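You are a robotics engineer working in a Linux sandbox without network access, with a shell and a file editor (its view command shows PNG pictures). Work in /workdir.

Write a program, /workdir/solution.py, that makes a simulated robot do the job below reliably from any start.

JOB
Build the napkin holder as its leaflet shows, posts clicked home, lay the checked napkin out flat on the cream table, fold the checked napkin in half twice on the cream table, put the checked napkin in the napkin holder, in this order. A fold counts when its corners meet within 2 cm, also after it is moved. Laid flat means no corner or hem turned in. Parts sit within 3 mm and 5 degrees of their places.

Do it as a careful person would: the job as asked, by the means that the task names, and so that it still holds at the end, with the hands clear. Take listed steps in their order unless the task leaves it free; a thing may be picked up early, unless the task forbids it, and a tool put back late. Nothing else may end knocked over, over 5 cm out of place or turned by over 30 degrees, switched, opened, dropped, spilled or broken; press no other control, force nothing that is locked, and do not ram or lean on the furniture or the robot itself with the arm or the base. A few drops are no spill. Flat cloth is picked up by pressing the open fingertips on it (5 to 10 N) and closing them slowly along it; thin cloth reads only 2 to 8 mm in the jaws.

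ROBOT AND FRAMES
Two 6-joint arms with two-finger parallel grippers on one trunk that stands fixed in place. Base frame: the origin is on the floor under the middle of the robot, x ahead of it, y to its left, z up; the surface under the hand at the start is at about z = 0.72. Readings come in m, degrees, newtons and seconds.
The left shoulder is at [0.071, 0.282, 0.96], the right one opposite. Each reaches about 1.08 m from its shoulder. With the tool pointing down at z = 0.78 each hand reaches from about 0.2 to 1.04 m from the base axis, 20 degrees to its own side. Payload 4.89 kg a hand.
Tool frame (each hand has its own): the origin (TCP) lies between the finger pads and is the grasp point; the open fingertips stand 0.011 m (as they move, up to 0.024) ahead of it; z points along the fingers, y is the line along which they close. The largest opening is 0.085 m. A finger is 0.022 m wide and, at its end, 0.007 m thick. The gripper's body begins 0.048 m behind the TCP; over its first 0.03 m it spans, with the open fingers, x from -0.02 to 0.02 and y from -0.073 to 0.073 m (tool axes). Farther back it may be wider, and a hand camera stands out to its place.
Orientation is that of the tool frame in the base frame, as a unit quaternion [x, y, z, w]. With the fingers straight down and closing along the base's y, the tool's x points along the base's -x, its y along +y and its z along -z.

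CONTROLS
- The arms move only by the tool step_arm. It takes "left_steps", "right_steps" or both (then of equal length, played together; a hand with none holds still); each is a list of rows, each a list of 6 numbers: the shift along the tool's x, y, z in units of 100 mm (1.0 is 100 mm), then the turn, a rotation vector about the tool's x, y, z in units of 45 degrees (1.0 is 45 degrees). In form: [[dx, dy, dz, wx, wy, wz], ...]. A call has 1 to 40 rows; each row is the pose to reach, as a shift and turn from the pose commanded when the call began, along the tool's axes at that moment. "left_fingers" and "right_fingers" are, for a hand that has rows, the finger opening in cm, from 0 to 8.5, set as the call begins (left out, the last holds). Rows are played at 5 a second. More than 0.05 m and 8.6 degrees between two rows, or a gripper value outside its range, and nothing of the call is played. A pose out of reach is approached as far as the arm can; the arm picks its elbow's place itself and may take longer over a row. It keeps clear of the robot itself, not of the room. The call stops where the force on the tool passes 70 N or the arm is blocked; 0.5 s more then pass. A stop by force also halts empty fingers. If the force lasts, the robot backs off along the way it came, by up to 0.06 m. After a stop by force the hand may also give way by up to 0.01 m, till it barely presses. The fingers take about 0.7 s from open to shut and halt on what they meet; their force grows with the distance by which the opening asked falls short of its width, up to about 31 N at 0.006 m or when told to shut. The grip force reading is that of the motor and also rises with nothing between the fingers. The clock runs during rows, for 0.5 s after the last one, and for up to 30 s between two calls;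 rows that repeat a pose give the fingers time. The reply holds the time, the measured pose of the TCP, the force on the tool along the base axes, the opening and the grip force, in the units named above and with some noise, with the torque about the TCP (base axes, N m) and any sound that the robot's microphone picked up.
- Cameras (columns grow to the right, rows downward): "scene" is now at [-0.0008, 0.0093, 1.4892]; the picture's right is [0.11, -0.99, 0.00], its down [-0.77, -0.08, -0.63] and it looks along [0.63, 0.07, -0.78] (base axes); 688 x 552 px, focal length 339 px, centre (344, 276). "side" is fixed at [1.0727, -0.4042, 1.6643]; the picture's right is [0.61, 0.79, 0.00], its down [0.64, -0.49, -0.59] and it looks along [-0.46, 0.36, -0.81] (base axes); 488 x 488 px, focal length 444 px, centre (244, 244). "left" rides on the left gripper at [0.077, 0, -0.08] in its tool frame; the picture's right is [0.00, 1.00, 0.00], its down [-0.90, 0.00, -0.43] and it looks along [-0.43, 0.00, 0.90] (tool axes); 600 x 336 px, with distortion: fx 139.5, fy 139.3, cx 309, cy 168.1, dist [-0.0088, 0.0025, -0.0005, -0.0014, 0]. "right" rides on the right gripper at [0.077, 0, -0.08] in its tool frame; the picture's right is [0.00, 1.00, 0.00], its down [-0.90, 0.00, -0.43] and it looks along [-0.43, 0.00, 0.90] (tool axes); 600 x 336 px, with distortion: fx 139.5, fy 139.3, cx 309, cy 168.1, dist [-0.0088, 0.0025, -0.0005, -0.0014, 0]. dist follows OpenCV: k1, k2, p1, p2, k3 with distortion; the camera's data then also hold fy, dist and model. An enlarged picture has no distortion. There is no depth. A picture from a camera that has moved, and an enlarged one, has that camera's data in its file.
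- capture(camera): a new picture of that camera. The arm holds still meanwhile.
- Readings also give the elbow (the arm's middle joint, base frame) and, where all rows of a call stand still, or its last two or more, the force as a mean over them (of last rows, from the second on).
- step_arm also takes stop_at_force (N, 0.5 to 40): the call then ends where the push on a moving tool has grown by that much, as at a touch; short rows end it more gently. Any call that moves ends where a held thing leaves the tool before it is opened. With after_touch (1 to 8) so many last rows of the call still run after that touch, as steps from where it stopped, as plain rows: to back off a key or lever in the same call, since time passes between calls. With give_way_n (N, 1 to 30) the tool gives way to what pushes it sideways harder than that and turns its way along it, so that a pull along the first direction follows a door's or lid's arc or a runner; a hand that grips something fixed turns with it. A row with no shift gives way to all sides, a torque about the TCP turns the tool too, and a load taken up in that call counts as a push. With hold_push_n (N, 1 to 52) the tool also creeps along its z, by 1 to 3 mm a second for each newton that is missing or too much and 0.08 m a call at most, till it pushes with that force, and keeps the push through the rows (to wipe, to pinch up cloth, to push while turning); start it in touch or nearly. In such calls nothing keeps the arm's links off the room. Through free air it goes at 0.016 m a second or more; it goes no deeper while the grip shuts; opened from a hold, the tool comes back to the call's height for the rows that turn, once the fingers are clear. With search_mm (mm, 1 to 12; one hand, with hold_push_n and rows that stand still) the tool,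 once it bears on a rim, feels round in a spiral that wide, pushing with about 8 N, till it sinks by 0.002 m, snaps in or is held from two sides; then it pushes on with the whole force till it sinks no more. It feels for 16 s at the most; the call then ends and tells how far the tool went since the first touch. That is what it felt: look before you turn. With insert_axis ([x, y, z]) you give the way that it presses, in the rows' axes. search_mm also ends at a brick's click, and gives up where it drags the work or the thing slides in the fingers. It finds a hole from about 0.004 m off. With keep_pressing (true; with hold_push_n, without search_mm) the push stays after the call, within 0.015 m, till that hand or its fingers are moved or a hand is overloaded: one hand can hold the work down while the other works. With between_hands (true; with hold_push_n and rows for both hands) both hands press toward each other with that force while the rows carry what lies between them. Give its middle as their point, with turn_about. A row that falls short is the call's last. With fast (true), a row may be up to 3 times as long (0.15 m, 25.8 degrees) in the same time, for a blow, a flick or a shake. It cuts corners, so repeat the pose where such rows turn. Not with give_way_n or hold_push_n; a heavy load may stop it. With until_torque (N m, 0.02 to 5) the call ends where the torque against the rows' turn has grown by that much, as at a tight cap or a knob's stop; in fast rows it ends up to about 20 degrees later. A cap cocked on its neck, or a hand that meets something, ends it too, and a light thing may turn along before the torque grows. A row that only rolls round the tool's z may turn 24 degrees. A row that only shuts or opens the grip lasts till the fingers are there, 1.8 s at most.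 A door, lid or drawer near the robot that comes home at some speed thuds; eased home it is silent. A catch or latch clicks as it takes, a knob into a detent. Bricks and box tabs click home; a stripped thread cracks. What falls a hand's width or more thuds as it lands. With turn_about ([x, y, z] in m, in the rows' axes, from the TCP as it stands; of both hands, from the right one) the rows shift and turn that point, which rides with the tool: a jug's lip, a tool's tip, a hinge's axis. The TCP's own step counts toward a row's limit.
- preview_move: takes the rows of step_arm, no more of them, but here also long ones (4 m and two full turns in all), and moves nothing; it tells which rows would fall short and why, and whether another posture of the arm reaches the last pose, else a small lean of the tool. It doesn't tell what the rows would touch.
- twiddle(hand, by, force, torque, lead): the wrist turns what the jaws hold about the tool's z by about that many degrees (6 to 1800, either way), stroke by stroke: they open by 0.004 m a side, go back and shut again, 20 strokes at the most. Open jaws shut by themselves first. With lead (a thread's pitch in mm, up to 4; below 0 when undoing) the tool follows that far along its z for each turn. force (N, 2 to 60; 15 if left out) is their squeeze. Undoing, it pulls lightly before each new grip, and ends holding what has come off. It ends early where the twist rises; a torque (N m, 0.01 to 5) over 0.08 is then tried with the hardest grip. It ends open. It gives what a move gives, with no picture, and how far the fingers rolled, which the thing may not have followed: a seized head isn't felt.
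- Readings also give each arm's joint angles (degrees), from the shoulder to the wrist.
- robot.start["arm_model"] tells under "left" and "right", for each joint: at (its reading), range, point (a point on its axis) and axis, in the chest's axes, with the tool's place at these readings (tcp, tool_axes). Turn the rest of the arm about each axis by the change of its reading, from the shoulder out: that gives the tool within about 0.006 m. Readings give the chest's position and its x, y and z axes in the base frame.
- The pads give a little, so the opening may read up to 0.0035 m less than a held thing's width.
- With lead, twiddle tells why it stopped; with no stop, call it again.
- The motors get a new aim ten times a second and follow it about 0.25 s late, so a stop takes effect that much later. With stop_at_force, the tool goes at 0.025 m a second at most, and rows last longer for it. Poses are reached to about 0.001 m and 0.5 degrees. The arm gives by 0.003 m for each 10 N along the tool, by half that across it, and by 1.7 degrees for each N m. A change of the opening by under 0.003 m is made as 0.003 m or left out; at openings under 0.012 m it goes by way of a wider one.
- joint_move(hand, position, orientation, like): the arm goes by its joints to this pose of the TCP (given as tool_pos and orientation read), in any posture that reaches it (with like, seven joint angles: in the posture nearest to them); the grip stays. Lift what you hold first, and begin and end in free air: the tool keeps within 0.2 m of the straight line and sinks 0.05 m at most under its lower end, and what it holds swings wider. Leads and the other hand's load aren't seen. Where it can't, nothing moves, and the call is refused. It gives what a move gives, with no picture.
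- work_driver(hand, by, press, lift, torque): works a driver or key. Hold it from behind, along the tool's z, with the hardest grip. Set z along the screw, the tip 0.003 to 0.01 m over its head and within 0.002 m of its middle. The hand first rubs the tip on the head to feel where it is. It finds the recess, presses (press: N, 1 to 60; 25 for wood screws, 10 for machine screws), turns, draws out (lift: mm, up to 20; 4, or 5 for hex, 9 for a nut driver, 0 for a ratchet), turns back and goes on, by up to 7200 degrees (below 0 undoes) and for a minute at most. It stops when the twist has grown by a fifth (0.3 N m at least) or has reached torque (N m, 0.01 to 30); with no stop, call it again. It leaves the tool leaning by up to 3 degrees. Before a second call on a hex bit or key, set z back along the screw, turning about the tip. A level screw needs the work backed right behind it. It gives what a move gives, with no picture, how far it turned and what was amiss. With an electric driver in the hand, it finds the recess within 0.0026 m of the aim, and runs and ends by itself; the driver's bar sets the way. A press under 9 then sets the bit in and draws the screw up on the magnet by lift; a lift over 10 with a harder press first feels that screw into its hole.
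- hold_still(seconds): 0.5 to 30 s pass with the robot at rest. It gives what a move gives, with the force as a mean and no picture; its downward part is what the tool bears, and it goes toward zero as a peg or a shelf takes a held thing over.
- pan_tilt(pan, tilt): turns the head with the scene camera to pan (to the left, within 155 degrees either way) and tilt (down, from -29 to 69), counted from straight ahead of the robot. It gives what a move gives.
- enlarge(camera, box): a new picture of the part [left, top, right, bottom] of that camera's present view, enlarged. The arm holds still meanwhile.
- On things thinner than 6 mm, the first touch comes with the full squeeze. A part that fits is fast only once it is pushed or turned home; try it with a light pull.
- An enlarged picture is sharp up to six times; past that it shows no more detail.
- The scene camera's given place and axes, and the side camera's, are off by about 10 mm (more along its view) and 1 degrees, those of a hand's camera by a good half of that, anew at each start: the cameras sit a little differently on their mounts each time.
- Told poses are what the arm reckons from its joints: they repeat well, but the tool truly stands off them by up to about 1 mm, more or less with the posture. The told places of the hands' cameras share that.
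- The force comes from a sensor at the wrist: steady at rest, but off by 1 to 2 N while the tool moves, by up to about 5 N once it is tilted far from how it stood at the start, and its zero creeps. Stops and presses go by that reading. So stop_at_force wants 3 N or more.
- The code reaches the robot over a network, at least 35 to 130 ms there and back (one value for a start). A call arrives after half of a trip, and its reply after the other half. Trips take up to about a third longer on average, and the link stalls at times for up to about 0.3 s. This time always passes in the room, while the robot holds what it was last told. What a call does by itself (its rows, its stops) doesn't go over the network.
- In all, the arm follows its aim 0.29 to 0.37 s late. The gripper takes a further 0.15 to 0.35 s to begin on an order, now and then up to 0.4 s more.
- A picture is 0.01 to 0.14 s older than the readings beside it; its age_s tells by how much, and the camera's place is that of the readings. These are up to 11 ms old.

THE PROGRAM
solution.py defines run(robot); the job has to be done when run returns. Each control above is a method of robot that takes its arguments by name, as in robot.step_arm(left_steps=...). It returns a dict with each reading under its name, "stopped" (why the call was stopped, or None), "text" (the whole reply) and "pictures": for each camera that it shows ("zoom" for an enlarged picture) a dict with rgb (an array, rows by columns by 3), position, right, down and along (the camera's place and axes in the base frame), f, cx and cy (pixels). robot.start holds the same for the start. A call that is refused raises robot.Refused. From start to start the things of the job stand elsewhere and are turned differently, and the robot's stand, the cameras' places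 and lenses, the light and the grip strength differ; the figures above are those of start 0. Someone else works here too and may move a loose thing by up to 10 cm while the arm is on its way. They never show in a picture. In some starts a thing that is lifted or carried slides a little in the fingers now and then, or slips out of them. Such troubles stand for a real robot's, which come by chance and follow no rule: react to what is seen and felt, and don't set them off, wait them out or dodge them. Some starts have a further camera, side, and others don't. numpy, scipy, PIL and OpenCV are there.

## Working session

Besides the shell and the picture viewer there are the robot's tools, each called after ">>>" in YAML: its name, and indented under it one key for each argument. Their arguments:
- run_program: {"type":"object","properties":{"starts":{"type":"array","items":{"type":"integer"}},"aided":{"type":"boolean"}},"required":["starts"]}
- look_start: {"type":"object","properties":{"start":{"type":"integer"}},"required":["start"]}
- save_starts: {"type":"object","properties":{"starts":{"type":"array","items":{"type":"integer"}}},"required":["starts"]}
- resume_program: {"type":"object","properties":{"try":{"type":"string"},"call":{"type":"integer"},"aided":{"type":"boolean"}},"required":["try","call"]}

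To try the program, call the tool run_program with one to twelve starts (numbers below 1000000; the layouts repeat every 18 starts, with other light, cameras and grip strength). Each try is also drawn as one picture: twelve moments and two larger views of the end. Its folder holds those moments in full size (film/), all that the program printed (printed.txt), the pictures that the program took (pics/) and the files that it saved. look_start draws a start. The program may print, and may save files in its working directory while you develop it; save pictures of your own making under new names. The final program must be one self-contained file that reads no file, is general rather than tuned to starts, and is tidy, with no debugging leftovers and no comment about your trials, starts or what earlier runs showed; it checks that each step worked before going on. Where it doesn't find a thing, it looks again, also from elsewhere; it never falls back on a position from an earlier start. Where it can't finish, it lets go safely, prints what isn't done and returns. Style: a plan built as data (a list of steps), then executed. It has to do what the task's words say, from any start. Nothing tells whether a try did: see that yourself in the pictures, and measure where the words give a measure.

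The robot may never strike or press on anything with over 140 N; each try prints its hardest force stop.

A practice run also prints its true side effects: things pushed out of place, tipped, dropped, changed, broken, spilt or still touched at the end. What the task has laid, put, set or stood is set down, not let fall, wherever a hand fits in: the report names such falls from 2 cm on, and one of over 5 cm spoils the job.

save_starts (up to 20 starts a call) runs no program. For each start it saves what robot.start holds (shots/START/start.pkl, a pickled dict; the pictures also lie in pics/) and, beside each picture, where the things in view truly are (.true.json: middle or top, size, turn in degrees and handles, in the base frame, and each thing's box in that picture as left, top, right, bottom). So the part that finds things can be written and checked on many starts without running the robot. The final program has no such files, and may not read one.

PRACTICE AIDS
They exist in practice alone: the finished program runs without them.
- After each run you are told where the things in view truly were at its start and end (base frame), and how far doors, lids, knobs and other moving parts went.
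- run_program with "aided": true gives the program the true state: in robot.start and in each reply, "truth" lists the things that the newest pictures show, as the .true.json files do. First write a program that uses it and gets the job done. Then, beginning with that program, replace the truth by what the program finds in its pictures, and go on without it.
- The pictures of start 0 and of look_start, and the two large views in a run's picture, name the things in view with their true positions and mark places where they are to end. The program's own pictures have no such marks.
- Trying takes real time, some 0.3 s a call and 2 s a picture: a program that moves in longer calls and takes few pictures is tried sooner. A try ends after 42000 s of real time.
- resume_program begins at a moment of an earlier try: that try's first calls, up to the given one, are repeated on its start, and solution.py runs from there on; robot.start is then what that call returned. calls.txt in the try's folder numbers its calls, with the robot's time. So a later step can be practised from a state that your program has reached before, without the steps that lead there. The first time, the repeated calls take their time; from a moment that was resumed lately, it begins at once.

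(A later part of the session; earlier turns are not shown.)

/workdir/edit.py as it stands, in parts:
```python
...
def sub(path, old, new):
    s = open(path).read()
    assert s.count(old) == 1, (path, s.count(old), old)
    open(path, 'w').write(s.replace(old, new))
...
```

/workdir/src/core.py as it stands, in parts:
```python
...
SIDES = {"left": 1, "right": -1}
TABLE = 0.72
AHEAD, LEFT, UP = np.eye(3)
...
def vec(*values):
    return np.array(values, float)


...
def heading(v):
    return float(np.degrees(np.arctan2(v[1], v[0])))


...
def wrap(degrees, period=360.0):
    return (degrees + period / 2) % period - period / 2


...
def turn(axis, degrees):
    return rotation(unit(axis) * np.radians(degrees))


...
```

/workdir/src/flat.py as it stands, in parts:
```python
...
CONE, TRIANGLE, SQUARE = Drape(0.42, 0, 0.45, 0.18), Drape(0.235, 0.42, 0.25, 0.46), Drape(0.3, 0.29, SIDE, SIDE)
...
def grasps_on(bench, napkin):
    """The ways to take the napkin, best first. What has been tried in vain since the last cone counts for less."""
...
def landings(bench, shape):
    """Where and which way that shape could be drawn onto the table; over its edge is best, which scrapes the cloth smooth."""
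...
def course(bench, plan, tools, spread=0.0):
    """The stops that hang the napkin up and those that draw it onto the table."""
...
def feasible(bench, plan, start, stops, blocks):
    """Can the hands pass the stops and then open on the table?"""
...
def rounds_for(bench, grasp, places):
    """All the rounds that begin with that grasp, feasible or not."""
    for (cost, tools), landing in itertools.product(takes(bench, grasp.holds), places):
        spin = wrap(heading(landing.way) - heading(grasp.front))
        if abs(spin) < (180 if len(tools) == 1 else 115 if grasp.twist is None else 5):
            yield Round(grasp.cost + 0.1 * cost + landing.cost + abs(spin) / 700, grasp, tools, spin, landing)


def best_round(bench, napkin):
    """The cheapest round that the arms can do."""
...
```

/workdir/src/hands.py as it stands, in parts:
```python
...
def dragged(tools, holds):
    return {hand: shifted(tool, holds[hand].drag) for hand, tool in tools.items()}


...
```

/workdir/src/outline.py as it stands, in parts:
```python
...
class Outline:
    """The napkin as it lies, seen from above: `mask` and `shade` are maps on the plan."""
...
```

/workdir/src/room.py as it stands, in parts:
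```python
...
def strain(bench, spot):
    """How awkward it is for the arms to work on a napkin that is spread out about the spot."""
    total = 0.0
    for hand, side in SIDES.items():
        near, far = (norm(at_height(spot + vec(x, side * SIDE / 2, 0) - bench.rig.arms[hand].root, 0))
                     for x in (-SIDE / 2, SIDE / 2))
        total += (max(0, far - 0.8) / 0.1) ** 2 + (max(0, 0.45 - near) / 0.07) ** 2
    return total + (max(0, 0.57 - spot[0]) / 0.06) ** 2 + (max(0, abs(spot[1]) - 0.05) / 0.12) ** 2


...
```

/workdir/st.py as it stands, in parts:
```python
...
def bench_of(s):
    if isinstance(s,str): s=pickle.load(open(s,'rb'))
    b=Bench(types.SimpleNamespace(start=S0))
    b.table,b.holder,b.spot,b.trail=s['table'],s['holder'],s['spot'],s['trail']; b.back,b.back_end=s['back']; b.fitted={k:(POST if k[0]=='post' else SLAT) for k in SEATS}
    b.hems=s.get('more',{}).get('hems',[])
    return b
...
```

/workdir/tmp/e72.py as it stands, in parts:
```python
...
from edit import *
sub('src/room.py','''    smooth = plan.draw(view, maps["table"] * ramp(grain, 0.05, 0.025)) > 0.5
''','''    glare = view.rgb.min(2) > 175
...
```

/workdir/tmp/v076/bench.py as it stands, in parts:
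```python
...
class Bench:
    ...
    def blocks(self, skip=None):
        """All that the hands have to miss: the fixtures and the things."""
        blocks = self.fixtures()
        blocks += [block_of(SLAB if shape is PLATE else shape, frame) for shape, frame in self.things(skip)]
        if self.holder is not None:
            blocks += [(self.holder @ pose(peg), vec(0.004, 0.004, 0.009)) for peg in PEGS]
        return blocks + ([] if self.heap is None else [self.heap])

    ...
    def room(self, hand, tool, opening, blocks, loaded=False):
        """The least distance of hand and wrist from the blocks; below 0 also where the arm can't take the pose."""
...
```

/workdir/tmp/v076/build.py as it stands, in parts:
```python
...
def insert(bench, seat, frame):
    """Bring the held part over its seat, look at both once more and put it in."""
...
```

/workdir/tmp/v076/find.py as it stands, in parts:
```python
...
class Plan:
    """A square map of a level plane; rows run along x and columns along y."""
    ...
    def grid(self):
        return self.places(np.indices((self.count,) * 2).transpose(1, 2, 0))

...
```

```bash
cd /workdir; cat > tmp/trf.py <<'EOF'
import sys; sys.path.insert(0,'/workdir')
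from st import *
def shape(c,yaw,a,b,cut):
    plan=Plan(c,.45,.002,TABLE+.003); L=(plan.grid()-c)@turn(UP,yaw); m=(abs(L[...,0])<a/2+.002)&(abs(L[...,1])<b/2+.002)&(L[...,0]+L[...,1]<(a+b)/2+.01-cut)
    return Outline(plan,m,(m&((abs(wrap(L[...,0],.083))<.003)|(abs(wrap(L[...,1],.083))<.003))&(np.abs(L[...,:2]).max(-1)<.162)&(np.abs(L[...,:2]).min(-1)<.12)).astype(np.float32))
rng=np.random.default_rng(0)
N={CONE:'cone',TRIANGLE:'tri',SQUARE:'sq'}
for d in sys.argv[1:]:
    b=bench_of(sorted(glob.glob(f'runs/{d}/d*_state.pk'))[0]); out=[]
    if 'S' in os.environ: b.spot=vec(*eval(os.environ['S']),TABLE)
    for t in range(2):
        b.rounds=[CONE]; b.trail=None
        p=best_round(b,shape(b.spot+vec(*rng.normal(0,.02,2),0),90+rng.normal(0,8),.42,.07,0)); out.append(N[p.grasp.shape]); L=p.landing; b.rounds=[CONE,TRIANGLE]
        n=shape(L.centre+L.way*.1,heading(L.way)-45+rng.normal(0,3),.31,.31,.31); ok=[]
        places=list(landings(b,SQUARE))
        for gr in grasps_on(b,n):
            if gr.shape is SQUARE:
                ok.append(next((('t' if gr.twist is not None else '')+str(round(heading(plan.landing.way))) for plan in sorted(rounds_for(b,gr,places),key=lambda p:p.cost) if feasible(b,plan,dragged(plan.tools,gr.holds),itertools.chain(*course(b,plan,dragged(plan.tools,gr.holds),.01)),b.blocks())),'-'))
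        out.append(ok)
    print(d,'L%d'%(int(d.split('start')[1])%18),b.spot[:2].round(2),'far',b.table.max(0)[0].round(2),out,flush=True)
EOF
(python3 tmp/trf.py 076_start133 063_start97 064_start115 076_start135 > tmp/m1.txt 2>&1 & python3 tmp/trf.py 076_start142 076_start140 076_start139 076_start136 076_start132 > tmp/m2.txt 2>&1; wait); cat tmp/m1.txt tmp/m2.txt; grep -h ">> plan\|>> STEP" runs/076_start133/log.txt runs/076_start135/log.txt | cut -c7-100 | grep -v "click\|slide"
```

```text
076_start133 L7 [0.58 0.09] far 0.76 ['tri', ['90', '-', 't-90', '-', '-', 't-90', 't0', '-'], 'cone', ['-', 't0', 't-90', '-', '-', '-', 't-90']]
063_start97 L7 [0.56 0.24] far 0.76 ['cone', ['180', '-', '-', 't0', '-', '-', 't0'], 'tri', ['-', '0', 't0', '-', '-', '-', '-', '-']]
064_start115 L7 [0.57 0.11] far 0.75 ['tri', ['90', '-', 't-90', '-', '-', '-', 't0', '-'], 'tri', ['-', '90', 't-90', '-', '-', '-', '-', 't0']]
076_start135 L9 [0.48 0.07] far 0.81 ['tri', ['0', '0', 't0', '-', 't-90', 't0', 't-90', '-'], 'tri', ['0', '0', 't0', '-', 't-90', 't0', 't-90', '-']]
076_start142 L16 [0.64 0.18] far 0.85 ['tri', ['90', '-', '-', '-', 't-90', '-', 't0', 't0'], 'tri', ['90', '-', '-', '-', 't-90', '-', 't0', 't0']]
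076_start140 L14 [ 0.62 -0.03] far 0.9 ['tri', ['180', '0', '0', 't0', 't0', '-', '-', 't-90', '-'], 'tri', ['0', '0', 't0', '-', '-', 't0', 't-90', '-']]
076_start139 L13 [0.82 0.03] far 1.21 ['tri', ['-', '-', '-', '-', '-', 't0'], 'tri', ['-', '-', '-', '-', 't0', '-']]
076_start136 L10 [0.76 0.01] far 1.15 ['tri', ['-', '-', '-', '-', 't0', 't0'], 'tri', ['-', '-', '-', '-', 't0', 't0']]
076_start132 L6 [0.62 0.05] far 0.95 ['tri', ['180', '180', 't-90', '-', 't0', '-', '-', 't0'], 'tri', ['180', '180', 't-90', '-', '-', '-', 't0', 't0']]
STEP find the base and its parts 0
STEP find room for the napkin 519
STEP lay the napkin out flat 575
plan cone 3.95 3.56   b push 6 spin -50 way 90 run 0.09 [0.5758 0.2295]
plan tri 2.67 2.36   bb push 6 spin 8 way 0 run 0.09 [0.5358 0.1595]
plan tri 3.57 3.3   bb push 6 spin -2 way 0 run 0.09 [0.5758 0.1595]
plan sq 1.45 0.92   bd push 6 spin -48 way 90 run 0.09 [0.5358 0.1595]
STEP fold the napkin in half 1546
plan 0.77 spin -7 way 90 35
STEP bring the holder near 1739
plan fetch [0.   0.17 0.  ]
STEP fold the napkin in half again 1782
plan 1.29 spin 0 way 0 20
STEP put the napkin in the holder 1954
plan (np.float64(0.0), 0, 0)
STEP lay the napkin out flat 2162
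plan cone 0.59 0.0   d push 6 spin -135 way 90 run 0.09 [0.5358 0.2295]
plan cone 0.81 0.4   b push 6 spin 45 way -90 run 0.09 [0.5758 0.1595]
plan cone 0.4 0.0   d push 6 spin 45 way -90 run 0.09 [0.5758 0.1595]
plan cone 4.15 3.78   b push 6 spin 36 way 90 run 0.09 [0.5758 0.2295]
plan tri 2.6 2.29   bb push 6 spin -12 way 0 run 0.09 [0.5358 0.1595]
plan sq 1.55 0.88   db push 6 spin 49 way -90 run 0.05 [0.5358 0.0895]
plan turn 92 92 [0.5358 0.1295]
plan sq 1.84 1.09   dd push 6 spin 8 way -90 run 0.01 [0.5358 0.0895]
plan sq 1.58 0.94   dd push 6 spin 10 way 90 run 0.09 [0.5758 0.1595]
plan turn 2 2 [0.5758 0.0894]
plan turn -180 -90 [0.5358 0.1295]
plan turn -180 -90 [0.5358 0.1295]
STEP find the base and its parts 0
STEP find room for the napkin 493
STEP lay the napkin out flat 573
plan cone 3.75 3.39   b push 6 spin -27 way 90 run 0.09 [0.4759 0.2098]
plan tri 2.45 2.06   bb push 6 spin 1 way 180 run 0.05 [0.4359 0.1398]
plan sq 1.51 0.83   db push 6 spin 41 way 0 run 0.05 [0.4359 0.0698]
plan sq 2.04 1.37   bb push 6 spin 39 way 0 run 0.05 [0.4359 0.0698]
plan sq 2.42 1.74   db push 6 spin 38 way 0 run 0.05 [0.4359 0.0698]
plan sq 1.74 1.12   dd push 6 spin 0 way 0 run 0.05 [0.4359 0.0698]
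plan turn -14 -14 [0.4807 0.0652]
plan turn -6 -6 [0.4359 0.0698]
plan sq 1.3 0.68   dd push 6 spin -2 way 0 run 0.05 [0.4359 0.0698]
plan sq -0.39 -1.0   dd push 6 spin 85 way -90 run 0.09 [0.4359 0.0698]
plan sq 1.25 0.58   dd push 6 spin 6 way 90 run 0.05 [0.4359 0.1398]
plan turn 80 80 [0.4359 0.0698]
plan sq 1.11 0.49   dd push 6 spin 4 way 0 run 0.05 [0.4359 0.0698]
plan sq -0.48 -1.07   dd push 6 spin -4 way 90 run 0.09 [0.4359 0.1398]
plan sq 0.94 0.43   dd push 6 spin 10 way -90 run 0.09 [0.4359 0.0698]
STEP fold the napkin in half 3626
plan 0.63 spin -2 way 90 35
STEP bring the holder near 3777
plan fetch [0.   0.06 0.  ]
STEP fold the napkin in half again 3809
plan 0.47 spin 0 way 0 35
STEP put the napkin in the holder 3939
plan (np.float64(0.01), -1, -1)
STEP lay the napkin out flat 4097
```

```bash
cd /workdir; (for s in "(.5,.08)" "(.52,.1)" "(.5,.24)"; do S=$s python3 tmp/trf.py 076_start133; done > tmp/m1.txt 2>&1 & for s in "(.52,.03)" "(.58,.18)" "(.6,.18)"; do S=$s python3 tmp/trf.py 076_start142; done > tmp/m2.txt 2>&1; wait); cat tmp/m1.txt tmp/m2.txt; grep -h ">> room" runs/076_*/log.txt | cut -c7-170; grep -n "def find_table" -A32 src/find.py; grep -n "bench.table\b\|bench.back\b" src/build.py
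```

```text
076_start133 L7 [0.5  0.08] far 0.76 ['tri', ['90', '-90', 't-90', '-', '-', 't-90', 't0', 't0'], 'tri', ['90', '-90', 't-90', '-', '-', 't-90', 't0', 't0']]
076_start133 L7 [0.52 0.1 ] far 0.76 ['tri', ['90', '-90', 't-90', '-', '-', '-', 't0', 't0'], 'tri', ['90', '-90', 't-90', '-', '-', '-', 't0', 't0']]
076_start133 L7 [0.5  0.24] far 0.76 ['tri', ['180', '180', '-', '-', '-', '-', 't0', 't0'], 'tri', ['180', '180', '-', '-', '-', '-', 't0', 't0']]
076_start142 L16 [0.52 0.03] far 0.85 ['cone', ['180', '0', 't0', 't-90', '-', 't0', '-', '-'], 'cone', ['180', '0', 't0', 't-90', '-', 't0', '-', '-']]
076_start142 L16 [0.58 0.18] far 0.85 ['tri', ['180', '180', '-', '-', 't-90', '-', 't0', 't0'], 'tri', ['0', '0', 't0', 't0', 't-90', '-', '-', '-']]
076_start142 L16 [0.6  0.18] far 0.85 ['tri', ['90', '180', '-', '-', 't-90', '-', 't0', 't0'], 'tri', ['90', '180', '-', '-', 't-90', '-', 't0', 't0']]
room [0.6239 0.0471 0.72  ] run 0.45 shift 0.2799999999999999 back 0.7843953438551905 -0.1978626586536764 holder [ 0.6389 -0.1029  0.732 ]
room [0.5758 0.0895 0.72  ] run 0.45 shift 0.23500000000000001 back 0.5957660521276289 -0.13546994731354514 holder [ 0.4408 -0.1055  0.732 ]
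room [0.6307 0.0492 0.72  ] run 0.45 shift 0.32499999999999996 back 0.8561056271164594 -0.08076519227383751 holder [ 0.6907 -0.0558  0.732 ]
room [0.4759 0.0698 0.72  ] run 0.45 shift 0.45 back 0.6558686449203486 0.169755089465889 holder [0.4909 0.1448 0.732 ]
room [0.7639 0.0096 0.72  ] run 0.45 shift 0.11500000000000005 back 0.9807694108736871 -0.24040517007950693 holder [ 0.8389 -0.3054  0.732 ]
room [0.7649 0.0192 0.72  ] run 0.45 shift 0.20500000000000004 back 0.9948752161040169 -0.16075879513751382 holder [ 0.8399 -0.2058  0.732 ]
room [0.7278 0.0353 0.72  ] run 0.45 shift 0.44499999999999995 back 0.9825560364420103 0.05029227269718471 holder [0.7878 0.0503 0.732 ]
room [0.8186 0.0299 0.72  ] run 0.45 shift 0.445 back 1.0506064042882786 2.0 holder [0.7886 0.0449 0.732 ]
room [ 0.6204 -0.0339  0.72  ] run 0.45 shift 0.009999999999999898 back 0.7663584438256927 -0.3639118176275671 holder [ 0.5904 -0.4539  0.732 ]
room [0.7642 0.0207 0.72  ] run 0.45 shift 0.3550000000000001 back 1.0042045610151416 0.03071567650133886 holder [ 0.8392 -0.0543  0.732 ]
room [0.6444 0.1755 0.72  ] run 0.45 shift 0.24999999999999997 back 0.7085874317593691 -0.05952485192512848 holder [ 0.5394 -0.0045  0.732 ]
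room [0.6947 0.0242 0.72  ] run 0.45 shift 0.3999999999999999 back 0.9047412862595012 -0.0008456787776678527 holder [ 0.7397 -0.0058  0.732 ]
106:def find_table(view, holder):
107-    """The corners, anticlockwise, of the part of the table top that reaches to just behind the plate."""
108-    plan = Plan(holder[:3, 3], 0.9, 0.005)
109-    bare = ndimage.binary_opening(plan.draw(view, colour_maps(view)["table"]) > 0.5, iterations=3)
110-    bare[int(plan.cells(holder[:3, 3] + 0.32)[0]):] = False
111-    labels, _ = ndimage.label(bare)
112-    near = np.linalg.norm(plan.grid() - holder[:3, 3], axis=2) < 0.22
113-    cells = np.argwhere(np.isin(labels, labels[near & bare])).astype(np.float32)
114-    if len(cells) < 1000:
115-        raise Trouble("the table does not show")
116-    box = cv2.boxPoints(cv2.minAreaRect(cells))
117-    return plan.places(cv2.convexHull(box)[:, 0])
118-
119-
120-def inside(outline, points):
121-    """How far the points lie inside a convex outline that runs anticlockwise."""
122-    sides = np.roll(outline, -1, 0) - outline
123-    inward = np.cross(UP, sides / np.linalg.norm(sides, axis=1, keepdims=True))
124-    return ((np.asarray(points)[..., None, :] - outline) * inward).sum(-1).min(-1)
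125-
126-
127-LYING, FLAT = turn((0, 1, 0), 90), turn((1, 0, 0), 90)
128-RESTS = {POST: [(LYING, range(yaw, yaw + 45, 9)) for yaw in (0, 45, 90, 135)] + [(np.eye(3), range(0, 90, 9))],
129-         SLAT: [(np.eye(3), range(0, 180, 3)), (FLAT, range(0, 180, 3))]}
130-END_FOR_END = pose(vec(0, 0, 0), turn((1, 0, 0), 180))
131-
132-
133-def find_parts(view, shape, places, count, others=()):
134-    """Up to `count` parts of that shape resting on the places, as (frame, share of edges that match)."""
135-    mask, found = colour_maps(view)[shape], []
136-
137-    def erase(thing, frame):
138-        outline = cv2.convexHull(view.project(apply(frame, thing.corners)).clip(-1e4, 1e4).astype(np.int32))
51:    bench.back = bench.holder[0, 3] + SLAB.half[0] + 0.02
56:    bench.table = find_table(view, bench.holder)
59:    heap = heap[inside(bench.table, heap) > 0]
63:    note('table', bench.table, 'heap', bench.heap and (bench.heap[0][:3, 3], bench.heap[1]))
127:    bench.back = max([bench.back] + [apply(part.frame, part.shape.corners)[:, 0].max() + 0.02 for part in bench.loose])
370:    return room_around(np.insert(points, 3, 0, axis=1), blocks[1:]), inside(bench.table, points).min()
410:    frames = (resting(SLAT, turn(UP, yaw), place) for place in places if inside(bench.table, place) > 0.04 for yaw in (0, 90))
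419:    places = [place for place in Plan(vec(0.6, 0, 0), 0.31, 0.1).grid().reshape(-1, 3) if inside(bench.table, place) > 0.12]
485:        leeway = inside(bench.table, apply(bench.holder, SLAB.corners)).min() - 0.02
```

```bash
cd /workdir; python3 - <<'EOF'
from edit import *
sub('src/room.py','''    total = 0.0
    for hand, side in SIDES.items():''','''    total = (max(0, spot[0] + 0.24 - bench.table[:, 0].max()) / 0.03) ** 2
    for hand, side in SIDES.items():''')
EOF
(N=14 timeout 400 python3 mock.py 7 > tmp/m1.txt & N=1 timeout 400 python3 mock.py 16 14 > tmp/m2.txt; wait); cut -c1-150 tmp/m1.txt tmp/m2.txt; ./mkdev.sh; mkdir -p tmp/v077; cp src/*.py tmp/v077
```

```text
7 (0.44, -0.105) ok spot [0.54 0.21] holder [ 0.41 -0.16] t 415 cpu 48 0 [] 
      turn [('l', [0.615, 0.23], 16, 8), ('r', [0.472, 0.189], 16, 15)]
      plan turn 135 68 [0.545 0.21 ]
      plan sq 1.27 0.74   bd push 6 spin 0 way 0 run 0.05 [0.505 0.21 ]
      blunt [-3. -2. -2. 16.] False 
      plan sq 0.86 0.17   dd push 6 spin -2 way 180 run 0.01 [0.505 0.21 ]
      blunt [-3. -2. -3. -3.] True 
      fold [('l', [0.64, 0.215], 2, 0), ('r', [0.369, 0.205], 2, 0)]
      plan 0.74 spin -2 way 90 35
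      plan fetch [0.   0.06 0.  ]
      fold [('l', [0.544, 0.226], -90, 0), ('r', [0.544, 0.102], 90, 8)]
      plan 0.65 spin 0 way 0 35
      plan (np.float64(0.0), 0, 0)
      DEBUGFAIL dbg_result NameError("name 'DBG' is not defined")
      DEBUGFAIL dbg_result NameError("name 'DBG' is not defined")
16 (0.54, -0.005) ok spot [0.51 0.01] holder [ 0.51 -0.25] t 409 cpu 41 0 [] 
      DEBUGFAIL dbg_result NameError("name 'DBG' is not defined")
14 (0.59, -0.455) ok spot [ 0.64 -0.05] holder [ 0.58 -0.31] t 448 cpu 48 0 [] 
      DEBUGFAIL dbg_result NameError("name 'DBG' is not defined")
```

>>> run_program:
  starts: [144,145,146,147,148,149,150,151,152,153,154,155]
  aided: true

```text
start 144: the program ran to its end; ended at 1564 s after 728 calls; force stops 0; side effects: none; picture: runs/077_start144/film.png
truly, at the start (base frame, m): oak slat middle [0.523, 0.045, 0.736], turned -90.0 degrees; oak slat middle [0.489, 0.169, 0.736], turned 90.0 degrees; oak slat middle [0.637, -0.116, 0.736], turned 5.0 degrees; oak slat middle [0.701, -0.163, 0.736], turned 0.0 degrees; grooved post middle [0.59, -0.237, 0.735], turned -113.0 degrees; grooved post middle [0.461, -0.015, 0.735], turned 156.0 degrees; grooved post middle [0.803, -0.245, 0.735], turned -52.0 degrees; grooved post middle [0.522, -0.323, 0.735], turned 99.0 degrees; checked napkin middle [0.646, 0.419, 0.742], its own corners [[0.589, 0.449, 0.721], [0.632, 0.322, 0.725], [0.679, 0.314, 0.747], [0.668, 0.551, 0.721]], 24% lying open; cream table top [0.785, -0.27, 0.72], turned -90.0 degrees; napkin holder top [0.671, 0.046, 0.732], turned 89.0 degrees; napkin holder middle [0.671, 0.046, 0.73], turned 89.0 degrees
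truly, at the end (base frame, m): oak slat middle [0.569, -0.154, 0.76], turned 179.0 degrees; oak slat middle [0.564, -0.375, 0.76], turned 179.0 degrees; oak slat middle [0.457, -0.262, 0.76], turned -91.0 degrees; oak slat middle [0.677, -0.266, 0.76], turned 89.0 degrees; grooved post middle [0.459, -0.152, 0.756], turned 177.0 degrees; grooved post middle [0.455, -0.372, 0.756], turned 178.0 degrees; grooved post middle [0.679, -0.157, 0.756], turned -91.0 degrees; grooved post middle [0.674, -0.377, 0.756], turned 180.0 degrees; checked napkin middle [0.565, -0.267, 0.736], its own corners [[0.484, -0.343, 0.735], [0.481, -0.335, 0.735], [0.484, -0.344, 0.738], [0.486, -0.347, 0.733]], 25% lying open; cream table top [0.785, -0.27, 0.72], turned -90.0 degrees; napkin holder top [0.567, -0.265, 0.732], turned 89.0 degrees; brass hinge middle [0.572, 0.86, 0.769], turned -90.0 degrees; brass hinge middle [0.572, 0.94, 0.769], turned -90.0 degrees
click the far left post home: the part is no longer where it was
slide the right slat in: the part has slipped in or out of the fingers
slide the far slat in: the part has slipped in or out of the fingers
Done.

start 145: the program ran to its end; ended at 1666 s after 774 calls; force stops 0; side effects: none; picture: runs/077_start145/film.png
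truly, at the start (base frame, m): oak slat middle [0.624, 0.128, 0.736], turned -92.0 degrees; oak slat middle [0.575, 0.074, 0.736], turned 81.0 degrees; oak slat middle [0.854, -0.114, 0.736], turned -4.0 degrees; oak slat middle [0.815, -0.181, 0.736], turned 6.0 degrees; grooved post middle [0.653, -0.322, 0.735], turned -180.0 degrees; grooved post middle [0.756, -0.276, 0.735], turned 151.0 degrees; grooved post middle [0.658, -0.221, 0.735], turned -149.0 degrees; grooved post middle [0.637, -0.134, 0.735], turned 92.0 degrees; checked napkin middle [0.812, 0.461, 0.741], its own corners [[0.74, 0.455, 0.721], [0.833, 0.373, 0.721], [0.902, 0.505, 0.745], [0.774, 0.589, 0.722]], 23% lying open; cream table top [0.885, -0.27, 0.72], turned -90.0 degrees; napkin holder top [0.79, 0.045, 0.732], turned -90.0 degrees; napkin holder middle [0.79, 0.045, 0.73], turned -90.0 degrees
truly, at the end (base frame, m): oak slat middle [0.657, -0.285, 0.76], turned -180.0 degrees; oak slat middle [0.657, -0.505, 0.76], turned -180.0 degrees; oak slat middle [0.547, -0.395, 0.76], turned -90.0 degrees; oak slat middle [0.766, -0.395, 0.76], turned -90.0 degrees; grooved post middle [0.547, -0.285, 0.756], turned 179.0 degrees; grooved post middle [0.547, -0.505, 0.756], turned 179.0 degrees; grooved post middle [0.767, -0.505, 0.756], turned -90.0 degrees; grooved post middle [0.767, -0.285, 0.756], turned 180.0 degrees; checked napkin middle [0.687, -0.025, 0.729], its own corners [[0.641, 0.088, 0.721], [0.654, 0.116, 0.721], [0.796, -0.074, 0.721], [0.722, -0.083, 0.723]], 36% lying open; cream table top [0.885, -0.27, 0.72], turned -90.0 degrees; napkin holder top [0.657, -0.395, 0.732], turned -90.0 degrees
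slide the far slat in: the part does not go in
check that its corners meet: the napkin does not lie neatly in the holder
TIME UP

start 146: the program ran to its end; ended at 2246 s after 990 calls; force stops 0; side effects: none; picture: runs/077_start146/film.png
truly, at the start (base frame, m): oak slat middle [0.673, 0.055, 0.736], turned -97.0 degrees; oak slat middle [0.618, -0.005, 0.736], turned -94.0 degrees; oak slat middle [0.863, -0.12, 0.736], turned 0.0 degrees; oak slat middle [0.962, -0.248, 0.736], turned 127.0 degrees; grooved post middle [0.741, -0.319, 0.735], turned 112.0 degrees; grooved post middle [0.656, -0.28, 0.735], turned -30.0 degrees; grooved post middle [0.768, -0.171, 0.735], turned 94.0 degrees; grooved post middle [0.853, -0.263, 0.735], turned 158.0 degrees; checked napkin middle [0.893, 0.466, 0.739], its own corners [[0.841, 0.461, 0.738], [0.896, 0.364, 0.723], [0.904, 0.504, 0.756], [0.843, 0.587, 0.721]], 22% lying open; cream table top [0.935, -0.27, 0.72], turned -90.0 degrees; napkin holder top [0.84, 0.045, 0.732], turned -90.0 degrees; napkin holder middle [0.84, 0.045, 0.73], turned -90.0 degrees
truly, at the end (base frame, m): oak slat middle [0.707, -0.119, 0.76], turned 178.0 degrees; oak slat middle [0.7, -0.34, 0.76], turned -2.0 degrees; oak slat middle [0.593, -0.227, 0.76], turned -92.0 degrees; oak slat middle [0.813, -0.233, 0.76], turned -92.0 degrees; grooved post middle [0.59, -0.337, 0.756], turned 88.0 degrees; grooved post middle [0.596, -0.117, 0.756], turned 178.0 degrees; grooved post middle [0.816, -0.123, 0.756], turned 177.0 degrees; grooved post middle [0.81, -0.343, 0.756], turned 179.0 degrees; checked napkin middle [0.704, -0.242, 0.736], its own corners [[0.622, -0.325, 0.741], [0.627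, -0.328, 0.741], [0.634, -0.323, 0.733], [0.621, -0.316, 0.733]], 25% lying open; cream table top [0.935, -0.27, 0.72], turned -90.0 degrees; napkin holder top [0.703, -0.23, 0.732], turned -92.0 degrees
click the far right post home: the part has slipped in or out of the fingers
slide the left slat in: the part does not go in
Done.

start 147: the program ran to its end; ended at 1761 s after 830 calls; force stops 0; side effects: none; picture: runs/077_start147/film.png
truly, at the start (base frame, m): oak slat middle [0.52, 0.038, 0.736], turned -88.0 degrees; oak slat middle [0.467, -0.04, 0.736], turned -101.0 degrees; oak slat middle [0.723, -0.295, 0.736], turned -153.0 degrees; oak slat middle [0.69, -0.176, 0.736], turned -1.0 degrees; grooved post middle [0.613, -0.126, 0.735], turned -56.0 degrees; grooved post middle [0.585, -0.239, 0.735], turned 72.0 degrees; grooved post middle [0.498, -0.293, 0.735], turned -146.0 degrees; grooved post middle [0.499, -0.213, 0.735], turned 42.0 degrees; checked napkin middle [0.726, 0.487, 0.744], its own corners [[0.68, 0.533, 0.721], [0.73, 0.402, 0.727], [0.808, 0.537, 0.731], [0.717, 0.624, 0.721]], 21% lying open; cream table top [0.785, -0.27, 0.72], turned -90.0 degrees; napkin holder top [0.69, 0.045, 0.732], turned -90.0 degrees; napkin holder middle [0.69, 0.045, 0.73], turned -90.0 degrees
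truly, at the end (base frame, m): oak slat middle [0.662, -0.253, 0.76], turned 179.0 degrees; oak slat middle [0.658, -0.474, 0.76], turned -1.0 degrees; oak slat middle [0.77, -0.365, 0.76], turned -91.0 degrees; oak slat middle [0.551, -0.361, 0.76], turned -91.0 degrees; grooved post middle [0.552, -0.252, 0.756], turned 179.0 degrees; grooved post middle [0.768, -0.475, 0.756], turned 178.0 degrees; grooved post middle [0.772, -0.255, 0.756], turned 179.0 degrees; grooved post middle [0.548, -0.472, 0.756], turned -2.0 degrees; checked napkin middle [0.643, 0.055, 0.722], its own corners [[0.805, -0.099, 0.722], [0.79, 0.221, 0.729], [0.476, 0.215, 0.724], [0.494, -0.088, 0.721]], 94% lying open; cream table top [0.785, -0.27, 0.72], turned -90.0 degrees; napkin holder top [0.66, -0.364, 0.732], turned -91.0 degrees; napkin holder leaflet middle [0.95, -0.062, 0.853], turned -90.0 degrees; napkin holder middle [0.66, -0.364, 0.73], turned -91.0 degrees
click the far left post home: the part is no longer where it was
check that its corners meet: the napkin does not lie neatly in the holder
TIME UP

start 148: the program ran to its end; ended at 1848 s after 887 calls; force stops 0; side effects: none; picture: runs/077_start148/film.png
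truly, at the start (base frame, m): oak slat middle [0.427, -0.317, 0.736], turned -87.0 degrees; oak slat middle [0.388, -0.315, 0.736], turned -93.0 degrees; oak slat middle [0.605, -0.526, 0.736], turned 5.0 degrees; oak slat middle [0.613, -0.565, 0.736], turned 0.0 degrees; grooved post middle [0.499, -0.647, 0.735], turned 38.0 degrees; grooved post middle [0.418, -0.613, 0.735], turned -121.0 degrees; grooved post middle [0.613, -0.704, 0.735], turned 95.0 degrees; grooved post middle [0.608, -0.635, 0.735], turned 73.0 degrees; checked napkin middle [0.578, 0.047, 0.739], its own corners [[0.524, 0.048, 0.728], [0.571, -0.053, 0.723], [0.582, 0.127, 0.744], [0.543, 0.164, 0.721]], 19% lying open; cream table top [0.685, -0.67, 0.72], turned -90.0 degrees; napkin holder top [0.59, -0.355, 0.732], turned -90.0 degrees
truly, at the end (base frame, m): oak slat middle [0.59, -0.129, 0.76], turned 0.0 degrees; oak slat middle [0.589, -0.349, 0.76], turned 0.0 degrees; oak slat middle [0.48, -0.239, 0.76], turned 90.0 degrees; oak slat middle [0.699, -0.24, 0.76], turned 90.0 degrees; grooved post middle [0.7, -0.129, 0.756], turned -179.0 degrees; grooved post middle [0.479, -0.349, 0.756], turned -90.0 degrees; grooved post middle [0.699, -0.349, 0.756], turned 180.0 degrees; grooved post middle [0.48, -0.129, 0.756], turned 1.0 degrees; checked napkin middle [0.585, -0.23, 0.735], its own corners [[0.5, -0.154, 0.733], [0.515, -0.149, 0.733], [0.508, -0.149, 0.743], [0.517, -0.171, 0.735]], 26% lying open; cream table top [0.685, -0.67, 0.72], turned -90.0 degrees; napkin holder top [0.589, -0.239, 0.732], turned -90.0 degrees; brass hinge middle [0.472, 0.54, 0.769], turned -90.0 degrees; locking peg middle [0.528, 0.54, 0.751], turned -90.0 degrees
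truly, parts that move: left front window handle turns from 0 (shut) to 90 (open) degrees: 0 at the start, 0 to 0 on the way, 0 at the end
Done.

start 149: the program ran to its end; ended at 2089 s after 997 calls; force stops 0; side effects: none; picture: runs/077_start149/film.png
truly, at the start (base frame, m): oak slat middle [0.565, 0.049, 0.736], turned 100.0 degrees; oak slat middle [0.513, 0.091, 0.736], turned 92.0 degrees; oak slat middle [0.76, -0.168, 0.736], turned -1.0 degrees; oak slat middle [0.741, -0.333, 0.736], turned 24.0 degrees; grooved post middle [0.692, -0.234, 0.735], turned -124.0 degrees; grooved post middle [0.82, -0.245, 0.735], turned -137.0 degrees; grooved post middle [0.587, -0.37, 0.735], turned 37.0 degrees; grooved post middle [0.621, -0.243, 0.735], turned 160.0 degrees; checked napkin middle [0.696, 0.369, 0.741], its own corners [[0.641, 0.382, 0.738], [0.721, 0.276, 0.722], [0.649, 0.333, 0.761], [0.615, 0.483, 0.721]], 19% lying open; cream table top [0.835, -0.32, 0.72], turned -90.0 degrees; napkin holder top [0.74, -0.005, 0.732], turned -90.0 degrees; napkin holder middle [0.74, -0.005, 0.73], turned -90.0 degrees; napkin holder leaflet middle [1.038, -0.296, 0.853], turned -85.0 degrees
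truly, at the end (base frame, m): oak slat middle [0.603, -0.29, 0.76], turned 180.0 degrees; oak slat middle [0.601, -0.511, 0.76], turned 180.0 degrees; oak slat middle [0.492, -0.399, 0.76], turned -90.0 degrees; oak slat middle [0.712, -0.401, 0.76], turned 89.0 degrees; grooved post middle [0.493, -0.29, 0.756], turned 180.0 degrees; grooved post middle [0.491, -0.51, 0.756], turned 90.0 degrees; grooved post middle [0.713, -0.292, 0.756], turned 179.0 degrees; grooved post middle [0.711, -0.511, 0.756], turned 179.0 degrees; checked napkin middle [0.604, -0.404, 0.736], its own corners [[0.515, -0.478, 0.741], [0.522, -0.477, 0.733], [0.525, -0.487, 0.735], [0.515, -0.468, 0.733]], 26% lying open; cream table top [0.835, -0.32, 0.72], turned -90.0 degrees; napkin holder top [0.602, -0.401, 0.732], turned -90.0 degrees; napkin holder middle [0.602, -0.401, 0.73], turned -90.0 degrees; child t-shirt middle [0.757, -0.75, 0.742], its own corners (two of the hem, then the upper outer ends) [[0.707, -0.773, 0.723], [0.761, -0.744, 0.722], [0.79, -0.812, 0.721], [0.713, -0.635, 0.722]], the middle of its top edge [0.802, -0.715, 0.722], 22% lying open; napkin holder leaflet middle [1.038, -0.296, 0.853], turned -85.0 degrees; brass hinge middle [0.622, 0.81, 0.769], turned -90.0 degrees
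slide the left slat in: the part has slipped in or out of the fingers
check that its corners meet: once more
check that its corners meet: the napkin's corners do not meet
TIME UP

start 150: the program ran to its end; ended at 1449 s after 741 calls; force stops 0; side effects: none; picture: runs/077_start150/film.png
truly, at the start (base frame, m): oak slat middle [0.463, -0.109, 0.736], turned -85.0 degrees; oak slat middle [0.417, -0.185, 0.736], turned -86.0 degrees; oak slat middle [0.662, -0.269, 0.736], turned 4.0 degrees; oak slat middle [0.663, -0.315, 0.736], turned 0.0 degrees; grooved post middle [0.491, -0.285, 0.735], turned -89.0 degrees; grooved post middle [0.452, -0.356, 0.735], turned 29.0 degrees; grooved post middle [0.591, -0.437, 0.735], turned -60.0 degrees; grooved post middle [0.675, -0.445, 0.735], turned -15.0 degrees; checked napkin middle [0.677, 0.295, 0.739], its own corners [[0.61, 0.307, 0.721], [0.7, 0.212, 0.721], [0.733, 0.374, 0.738], [0.628, 0.419, 0.721]], 23% lying open; cream table top [0.735, -0.42, 0.72], turned -90.0 degrees; napkin holder top [0.64, -0.105, 0.732], turned -90.0 degrees; napkin holder middle [0.64, -0.105, 0.73], turned -90.0 degrees; napkin holder leaflet middle [0.904, -0.429, 0.853], turned -84.0 degrees
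truly, at the end (base frame, m): oak slat middle [0.609, -0.255, 0.76], turned 0.0 degrees; oak slat middle [0.609, -0.476, 0.76], turned 0.0 degrees; oak slat middle [0.5, -0.365, 0.76], turned -90.0 degrees; oak slat middle [0.719, -0.365, 0.76], turned 90.0 degrees; grooved post middle [0.499, -0.255, 0.756], turned 0.0 degrees; grooved post middle [0.72, -0.475, 0.756], turned 180.0 degrees; grooved post middle [0.5, -0.475, 0.756], turned 0.0 degrees; grooved post middle [0.719, -0.255, 0.756], turned -90.0 degrees; checked napkin middle [0.685, 0.102, 0.728], its own corners [[0.806, -0.063, 0.73], [0.779, 0.206, 0.732], [0.515, 0.261, 0.735], [0.755, 0.137, 0.721]], 40% lying open; cream table top [0.735, -0.42, 0.72], turned -90.0 degrees; napkin holder top [0.61, -0.365, 0.732], turned -90.0 degrees; napkin holder leaflet middle [0.904, -0.429, 0.853], turned -84.0 degrees; napkin holder middle [0.61, -0.365, 0.73], turned -90.0 degrees
truly, parts that move: left front window handle turns from 0 (shut) to 90 (open) degrees: 0 at the start, 0 to 0 on the way, 0 at the end
click the far left post home: the fingers met something on their way to the part
check that its corners meet: the napkin's corners do not meet
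TIME UP

start 151: the program ran to its end; ended at 1625 s after 804 calls; force stops 0; side effects: none; picture: runs/077_start151/film.png
truly, at the start (base frame, m): oak slat middle [0.28, -0.111, 0.736], turned -94.0 degrees; oak slat middle [0.234, -0.118, 0.736], turned 96.0 degrees; oak slat middle [0.431, -0.274, 0.736], turned -1.0 degrees; oak slat middle [0.463, -0.315, 0.736], turned 0.0 degrees; grooved post middle [0.348, -0.465, 0.735], turned 113.0 degrees; grooved post middle [0.28, -0.339, 0.735], turned -110.0 degrees; grooved post middle [0.453, -0.394, 0.735], turned -45.0 degrees; grooved post middle [0.252, -0.271, 0.735], turned 173.0 degrees; checked napkin middle [0.447, 0.315, 0.741], its own corners [[0.399, 0.328, 0.722], [0.473, 0.229, 0.721], [0.462, 0.373, 0.746], [0.404, 0.431, 0.722]], 21% lying open; cream table top [0.535, -0.42, 0.72], turned -90.0 degrees; napkin holder top [0.44, -0.105, 0.732], turned -90.0 degrees; napkin holder leaflet middle [0.683, -0.355, 0.853], turned -91.0 degrees; napkin holder middle [0.44, -0.105, 0.73], turned -90.0 degrees; left front window handle middle [0.929, -0.008, 1.277], turned to 0.0 degrees (shut 0.0, open 90.0)
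truly, at the end (base frame, m): oak slat middle [0.418, -0.079, 0.76], turned 179.0 degrees; oak slat middle [0.307, -0.189, 0.76], turned -91.0 degrees; oak slat middle [0.415, -0.3, 0.76], turned -1.0 degrees; oak slat middle [0.525, -0.191, 0.76], turned 89.0 degrees; grooved post middle [0.525, -0.3, 0.756], turned 90.0 degrees; grooved post middle [0.307, -0.078, 0.756], turned -1.0 degrees; grooved post middle [0.527, -0.08, 0.756], turned 89.0 degrees; grooved post middle [0.305, -0.298, 0.756], turned 89.0 degrees; checked napkin middle [0.411, -0.191, 0.736], its own corners [[0.329, -0.269, 0.734], [0.328, -0.261, 0.734], [0.329, -0.264, 0.737], [0.332, -0.269, 0.733]], 26% lying open; cream table top [0.535, -0.42, 0.72], turned -90.0 degrees; napkin holder top [0.416, -0.189, 0.732], turned -91.0 degrees; shutter rail middle [0.475, 0.71, 0.816], turned -90.0 degrees; child t-shirt middle [0.457, -0.85, 0.742], its own corners (two of the hem, then the upper outer ends) [[0.407, -0.873, 0.723], [0.461, -0.844, 0.722], [0.489, -0.912, 0.721], [0.413, -0.735, 0.722]], the middle of its top edge [0.502, -0.815, 0.722], 22% lying open; rail block middle [0.475, 0.75, 0.733], turned -90.0 degrees
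truly, parts that move: left front window handle turns from 0 (shut) to 90 (open) degrees: 0 at the start, 0 to 0 on the way, 0 at the end
fold the napkin in half: the halves do not meet
Done.

start 152: the program ran to its end; ended at 1760 s after 864 calls; force stops 0; side effects: none; picture: runs/077_start152/film.png
truly, at the start (base frame, m): oak slat middle [0.535, -0.064, 0.736], turned -90.0 degrees; oak slat middle [0.493, -0.062, 0.736], turned -86.0 degrees; oak slat middle [0.672, -0.223, 0.736], turned 3.0 degrees; oak slat middle [0.727, -0.263, 0.736], turned -1.0 degrees; grooved post middle [0.52, -0.358, 0.735], turned 124.0 degrees; grooved post middle [0.81, -0.308, 0.735], turned -119.0 degrees; grooved post middle [0.513, -0.221, 0.735], turned 125.0 degrees; grooved post middle [0.595, -0.31, 0.735], turned 78.0 degrees; checked napkin middle [0.7, 0.368, 0.74], its own corners [[0.651, 0.407, 0.721], [0.686, 0.28, 0.721], [0.783, 0.414, 0.75], [0.718, 0.492, 0.721]], 21% lying open; cream table top [0.785, -0.37, 0.72], turned -90.0 degrees; napkin holder top [0.69, -0.055, 0.732], turned -90.0 degrees; napkin holder middle [0.69, -0.055, 0.73], turned -90.0 degrees; napkin holder leaflet middle [0.981, -0.334, 0.853], turned -98.0 degrees
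truly, at the end (base frame, m): oak slat middle [0.657, -0.265, 0.76], turned 1.0 degrees; oak slat middle [0.659, -0.486, 0.76], turned 1.0 degrees; oak slat middle [0.548, -0.377, 0.76], turned -89.0 degrees; oak slat middle [0.767, -0.374, 0.76], turned 91.0 degrees; grooved post middle [0.766, -0.264, 0.756], turned -179.0 degrees; grooved post middle [0.549, -0.487, 0.756], turned 1.0 degrees; grooved post middle [0.769, -0.484, 0.756], turned -179.0 degrees; grooved post middle [0.546, -0.267, 0.756], turned 180.0 degrees; checked napkin middle [0.631, -0.336, 0.748], its own corners [[0.577, -0.45, 0.735], [0.578, -0.448, 0.733], [0.508, -0.265, 0.782], [0.546, -0.354, 0.782]], 31% lying open; cream table top [0.785, -0.37, 0.72], turned -90.0 degrees; napkin holder top [0.658, -0.376, 0.732], turned -89.0 degrees; napkin holder middle [0.658, -0.376, 0.73], turned -89.0 degrees; napkin holder leaflet middle [0.981, -0.334, 0.853], turned -98.0 degrees; child t-shirt middle [0.707, -0.8, 0.742], its own corners (two of the hem, then the upper outer ends) [[0.657, -0.823, 0.723], [0.711, -0.794, 0.722], [0.74, -0.862, 0.721], [0.663, -0.685, 0.722]], the middle of its top edge [0.752, -0.765, 0.722], 22% lying open; brass hinge middle [0.572, 0.76, 0.769], turned -90.0 degrees; brass hinge middle [0.572, 0.84, 0.769], turned -90.0 degrees
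truly, parts that move: left front window handle turns from 0 (shut) to 90 (open) degrees: 0 at the start, 0 to 0 on the way, 0 at the end
check that its corners meet: the napkin's corners do not meet
check that its corners meet: the napkin does not lie neatly in the holder
TIME UP

start 153: the program ran to its end; ended at 1885 s after 927 calls; force stops 0; side effects: none; picture: runs/077_start153/film.png
truly, at the start (base frame, m): oak slat middle [0.331, 0.16, 0.736], turned 90.0 degrees; oak slat middle [0.282, 0.166, 0.736], turned -102.0 degrees; oak slat middle [0.518, -0.016, 0.736], turned 4.0 degrees; oak slat middle [0.513, -0.129, 0.736], turned 29.0 degrees; grooved post middle [0.407, -0.273, 0.735], turned 31.0 degrees; grooved post middle [0.356, -0.192, 0.735], turned -154.0 degrees; grooved post middle [0.325, -0.008, 0.735], turned -26.0 degrees; grooved post middle [0.323, -0.083, 0.735], turned 136.0 degrees; checked napkin middle [0.484, 0.549, 0.739], its own corners [[0.437, 0.563, 0.731], [0.495, 0.455, 0.724], [0.521, 0.632, 0.739], [0.471, 0.677, 0.721]], 17% lying open; cream table top [0.585, -0.17, 0.72], turned -90.0 degrees; napkin holder top [0.49, 0.145, 0.732], turned -90.0 degrees; napkin holder leaflet middle [0.784, -0.056, 0.853], turned -81.0 degrees; napkin holder middle [0.49, 0.145, 0.73], turned -90.0 degrees
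truly, at the end (base frame, m): oak slat middle [0.459, -0.192, 0.76], turned 0.0 degrees; oak slat middle [0.459, -0.412, 0.76], turned -180.0 degrees; oak slat middle [0.35, -0.301, 0.76], turned -90.0 degrees; oak slat middle [0.569, -0.301, 0.76], turned 90.0 degrees; grooved post middle [0.569, -0.192, 0.756], turned -179.0 degrees; grooved post middle [0.35, -0.412, 0.756], turned 179.0 degrees; grooved post middle [0.349, -0.192, 0.756], turned -90.0 degrees; grooved post middle [0.57, -0.412, 0.756], turned 90.0 degrees; checked napkin middle [0.457, -0.298, 0.735], its own corners [[0.377, -0.375, 0.737], [0.389, -0.364, 0.739], [0.383, -0.381, 0.733], [0.375, -0.374, 0.734]], 26% lying open; cream table top [0.585, -0.17, 0.72], turned -90.0 degrees; napkin holder top [0.46, -0.302, 0.732], turned -90.0 degrees; brass hinge middle [0.372, 0.96, 0.769], turned -90.0 degrees; shutter rail middle [0.525, 0.96, 0.816], turned -90.0 degrees; locking peg middle [0.428, 0.96, 0.751], turned -90.0 degrees; child t-shirt middle [0.507, -0.6, 0.742], its own corners (two of the hem, then the upper outer ends) [[0.457, -0.623, 0.723], [0.511, -0.594, 0.722], [0.539, -0.662, 0.721], [0.463, -0.485, 0.722]], the middle of its top edge [0.552, -0.565, 0.722], 22% lying open; folded t-shirt middle [0.43, -0.985, 0.751], turned -89.0 degrees
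truly, parts that move: left front window handle turns from 0 (shut) to 90 (open) degrees: 0 at the start, 0 to 0 on the way, 0 at the end
click the near right post home: the fingers did not shut on the part
fold the napkin in half: the fingers did not catch the cloth
fold the napkin in half: the napkin does not lie as it should, or not within reach
check that its corners meet: once more
Done.

start 154: the program ran to its end; ended at 1588 s after 765 calls; force stops 0; side effects: none; picture: runs/077_start154/film.png
truly, at the start (base frame, m): oak slat middle [0.68, -0.293, 0.736], turned -88.0 degrees; oak slat middle [0.626, -0.261, 0.736], turned -96.0 degrees; oak slat middle [0.819, -0.468, 0.736], turned -6.0 degrees; oak slat middle [0.829, -0.65, 0.736], turned -43.0 degrees; grooved post middle [0.691, -0.556, 0.735], turned -12.0 degrees; grooved post middle [0.809, -0.534, 0.735], turned -86.0 degrees; grooved post middle [0.64, -0.457, 0.735], turned 176.0 degrees; grooved post middle [0.655, -0.703, 0.735], turned 157.0 degrees; checked napkin middle [0.83, 0.104, 0.741], its own corners [[0.788, 0.104, 0.735], [0.884, 0.021, 0.722], [0.775, 0.104, 0.765], [0.743, 0.212, 0.721]], 16% lying open; cream table top [0.935, -0.62, 0.72], turned -90.0 degrees; napkin holder top [0.84, -0.305, 0.732], turned -90.0 degrees
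truly, at the end (base frame, m): oak slat middle [0.711, -0.304, 0.76], turned -1.0 degrees; oak slat middle [0.707, -0.525, 0.76], turned -1.0 degrees; oak slat middle [0.599, -0.413, 0.76], turned -91.0 degrees; oak slat middle [0.818, -0.415, 0.76], turned 89.0 degrees; grooved post middle [0.597, -0.523, 0.756], turned -91.0 degrees; grooved post middle [0.82, -0.306, 0.756], turned 179.0 degrees; grooved post middle [0.817, -0.526, 0.756], turned 179.0 degrees; grooved post middle [0.6, -0.303, 0.756], turned 89.0 degrees; checked napkin middle [0.82, 0.0, 0.726], its own corners [[0.849, 0.236, 0.73], [0.691, 0.016, 0.722], [0.866, -0.227, 0.746], [0.735, -0.003, 0.721]], 40% lying open; cream table top [0.935, -0.62, 0.72], turned -90.0 degrees; napkin holder top [0.709, -0.415, 0.732], turned -91.0 degrees; shutter rail middle [0.875, 0.51, 0.816], turned -90.0 degrees; napkin holder middle [0.709, -0.415, 0.73], turned -91.0 degrees; locking peg middle [0.778, 0.51, 0.751], turned -90.0 degrees; napkin holder leaflet middle [1.095, -0.474, 0.853], turned -93.0 degrees; brass hinge middle [0.722, 0.51, 0.769], turned -90.0 degrees
slide the far slat in: the part is no longer where it was
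check that its corners meet: the napkin does not lie neatly in the holder
TIME UP

start 155: the program ran to its end; ended at 1927 s after 941 calls; force stops 0; side effects: none; picture: runs/077_start155/film.png
truly, at the start (base frame, m): oak slat middle [0.658, -0.176, 0.736], turned -90.0 degrees; oak slat middle [0.62, -0.31, 0.736], turned -91.0 degrees; oak slat middle [0.843, -0.387, 0.736], turned 10.0 degrees; oak slat middle [0.838, -0.555, 0.736], turned -152.0 degrees; grooved post middle [0.665, -0.618, 0.735], turned -56.0 degrees; grooved post middle [0.702, -0.531, 0.735], turned 2.0 degrees; grooved post middle [0.791, -0.447, 0.744], turned -85.0 degrees; grooved post middle [0.692, -0.428, 0.735], turned 23.0 degrees; checked napkin middle [0.856, 0.144, 0.743], its own corners [[0.797, 0.176, 0.723], [0.845, 0.055, 0.723], [0.957, 0.05, 0.721], [0.863, 0.279, 0.721]], 25% lying open; cream table top [0.935, -0.52, 0.72], turned -90.0 degrees; napkin holder top [0.84, -0.205, 0.732], turned -90.0 degrees; napkin holder middle [0.84, -0.205, 0.73], turned -90.0 degrees
truly, at the end (base frame, m): oak slat middle [0.707, -0.294, 0.76], turned -2.0 degrees; oak slat middle [0.699, -0.515, 0.76], turned -2.0 degrees; oak slat middle [0.593, -0.4, 0.76], turned -92.0 degrees; oak slat middle [0.813, -0.408, 0.76], turned 88.0 degrees; grooved post middle [0.809, -0.519, 0.756], turned 178.0 degrees; grooved post middle [0.597, -0.291, 0.756], turned 177.0 degrees; grooved post middle [0.817, -0.299, 0.756], turned 177.0 degrees; grooved post middle [0.59, -0.511, 0.756], turned -93.0 degrees; checked napkin middle [0.688, -0.375, 0.749], its own corners [[0.663, -0.277, 0.79], [0.558, -0.331, 0.787], [0.613, -0.485, 0.737], [0.616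, -0.471, 0.736]], 31% lying open; cream table top [0.935, -0.52, 0.72], turned -90.0 degrees; napkin holder top [0.703, -0.405, 0.732], turned -92.0 degrees; napkin holder middle [0.703, -0.405, 0.73], turned -92.0 degrees; napkin holder leaflet middle [1.098, -0.381, 0.853], turned -87.0 degrees; child t-shirt middle [0.857, -0.95, 0.742], its own corners (two of the hem, then the upper outer ends) [[0.807, -0.973, 0.723], [0.861, -0.944, 0.722], [0.889, -1.012, 0.721], [0.813, -0.835, 0.722]], the middle of its top edge [0.902, -0.915, 0.722], 22% lying open
check that its corners meet: once more
check that its corners meet: the napkin does not lie neatly in the holder
TIME UP
```

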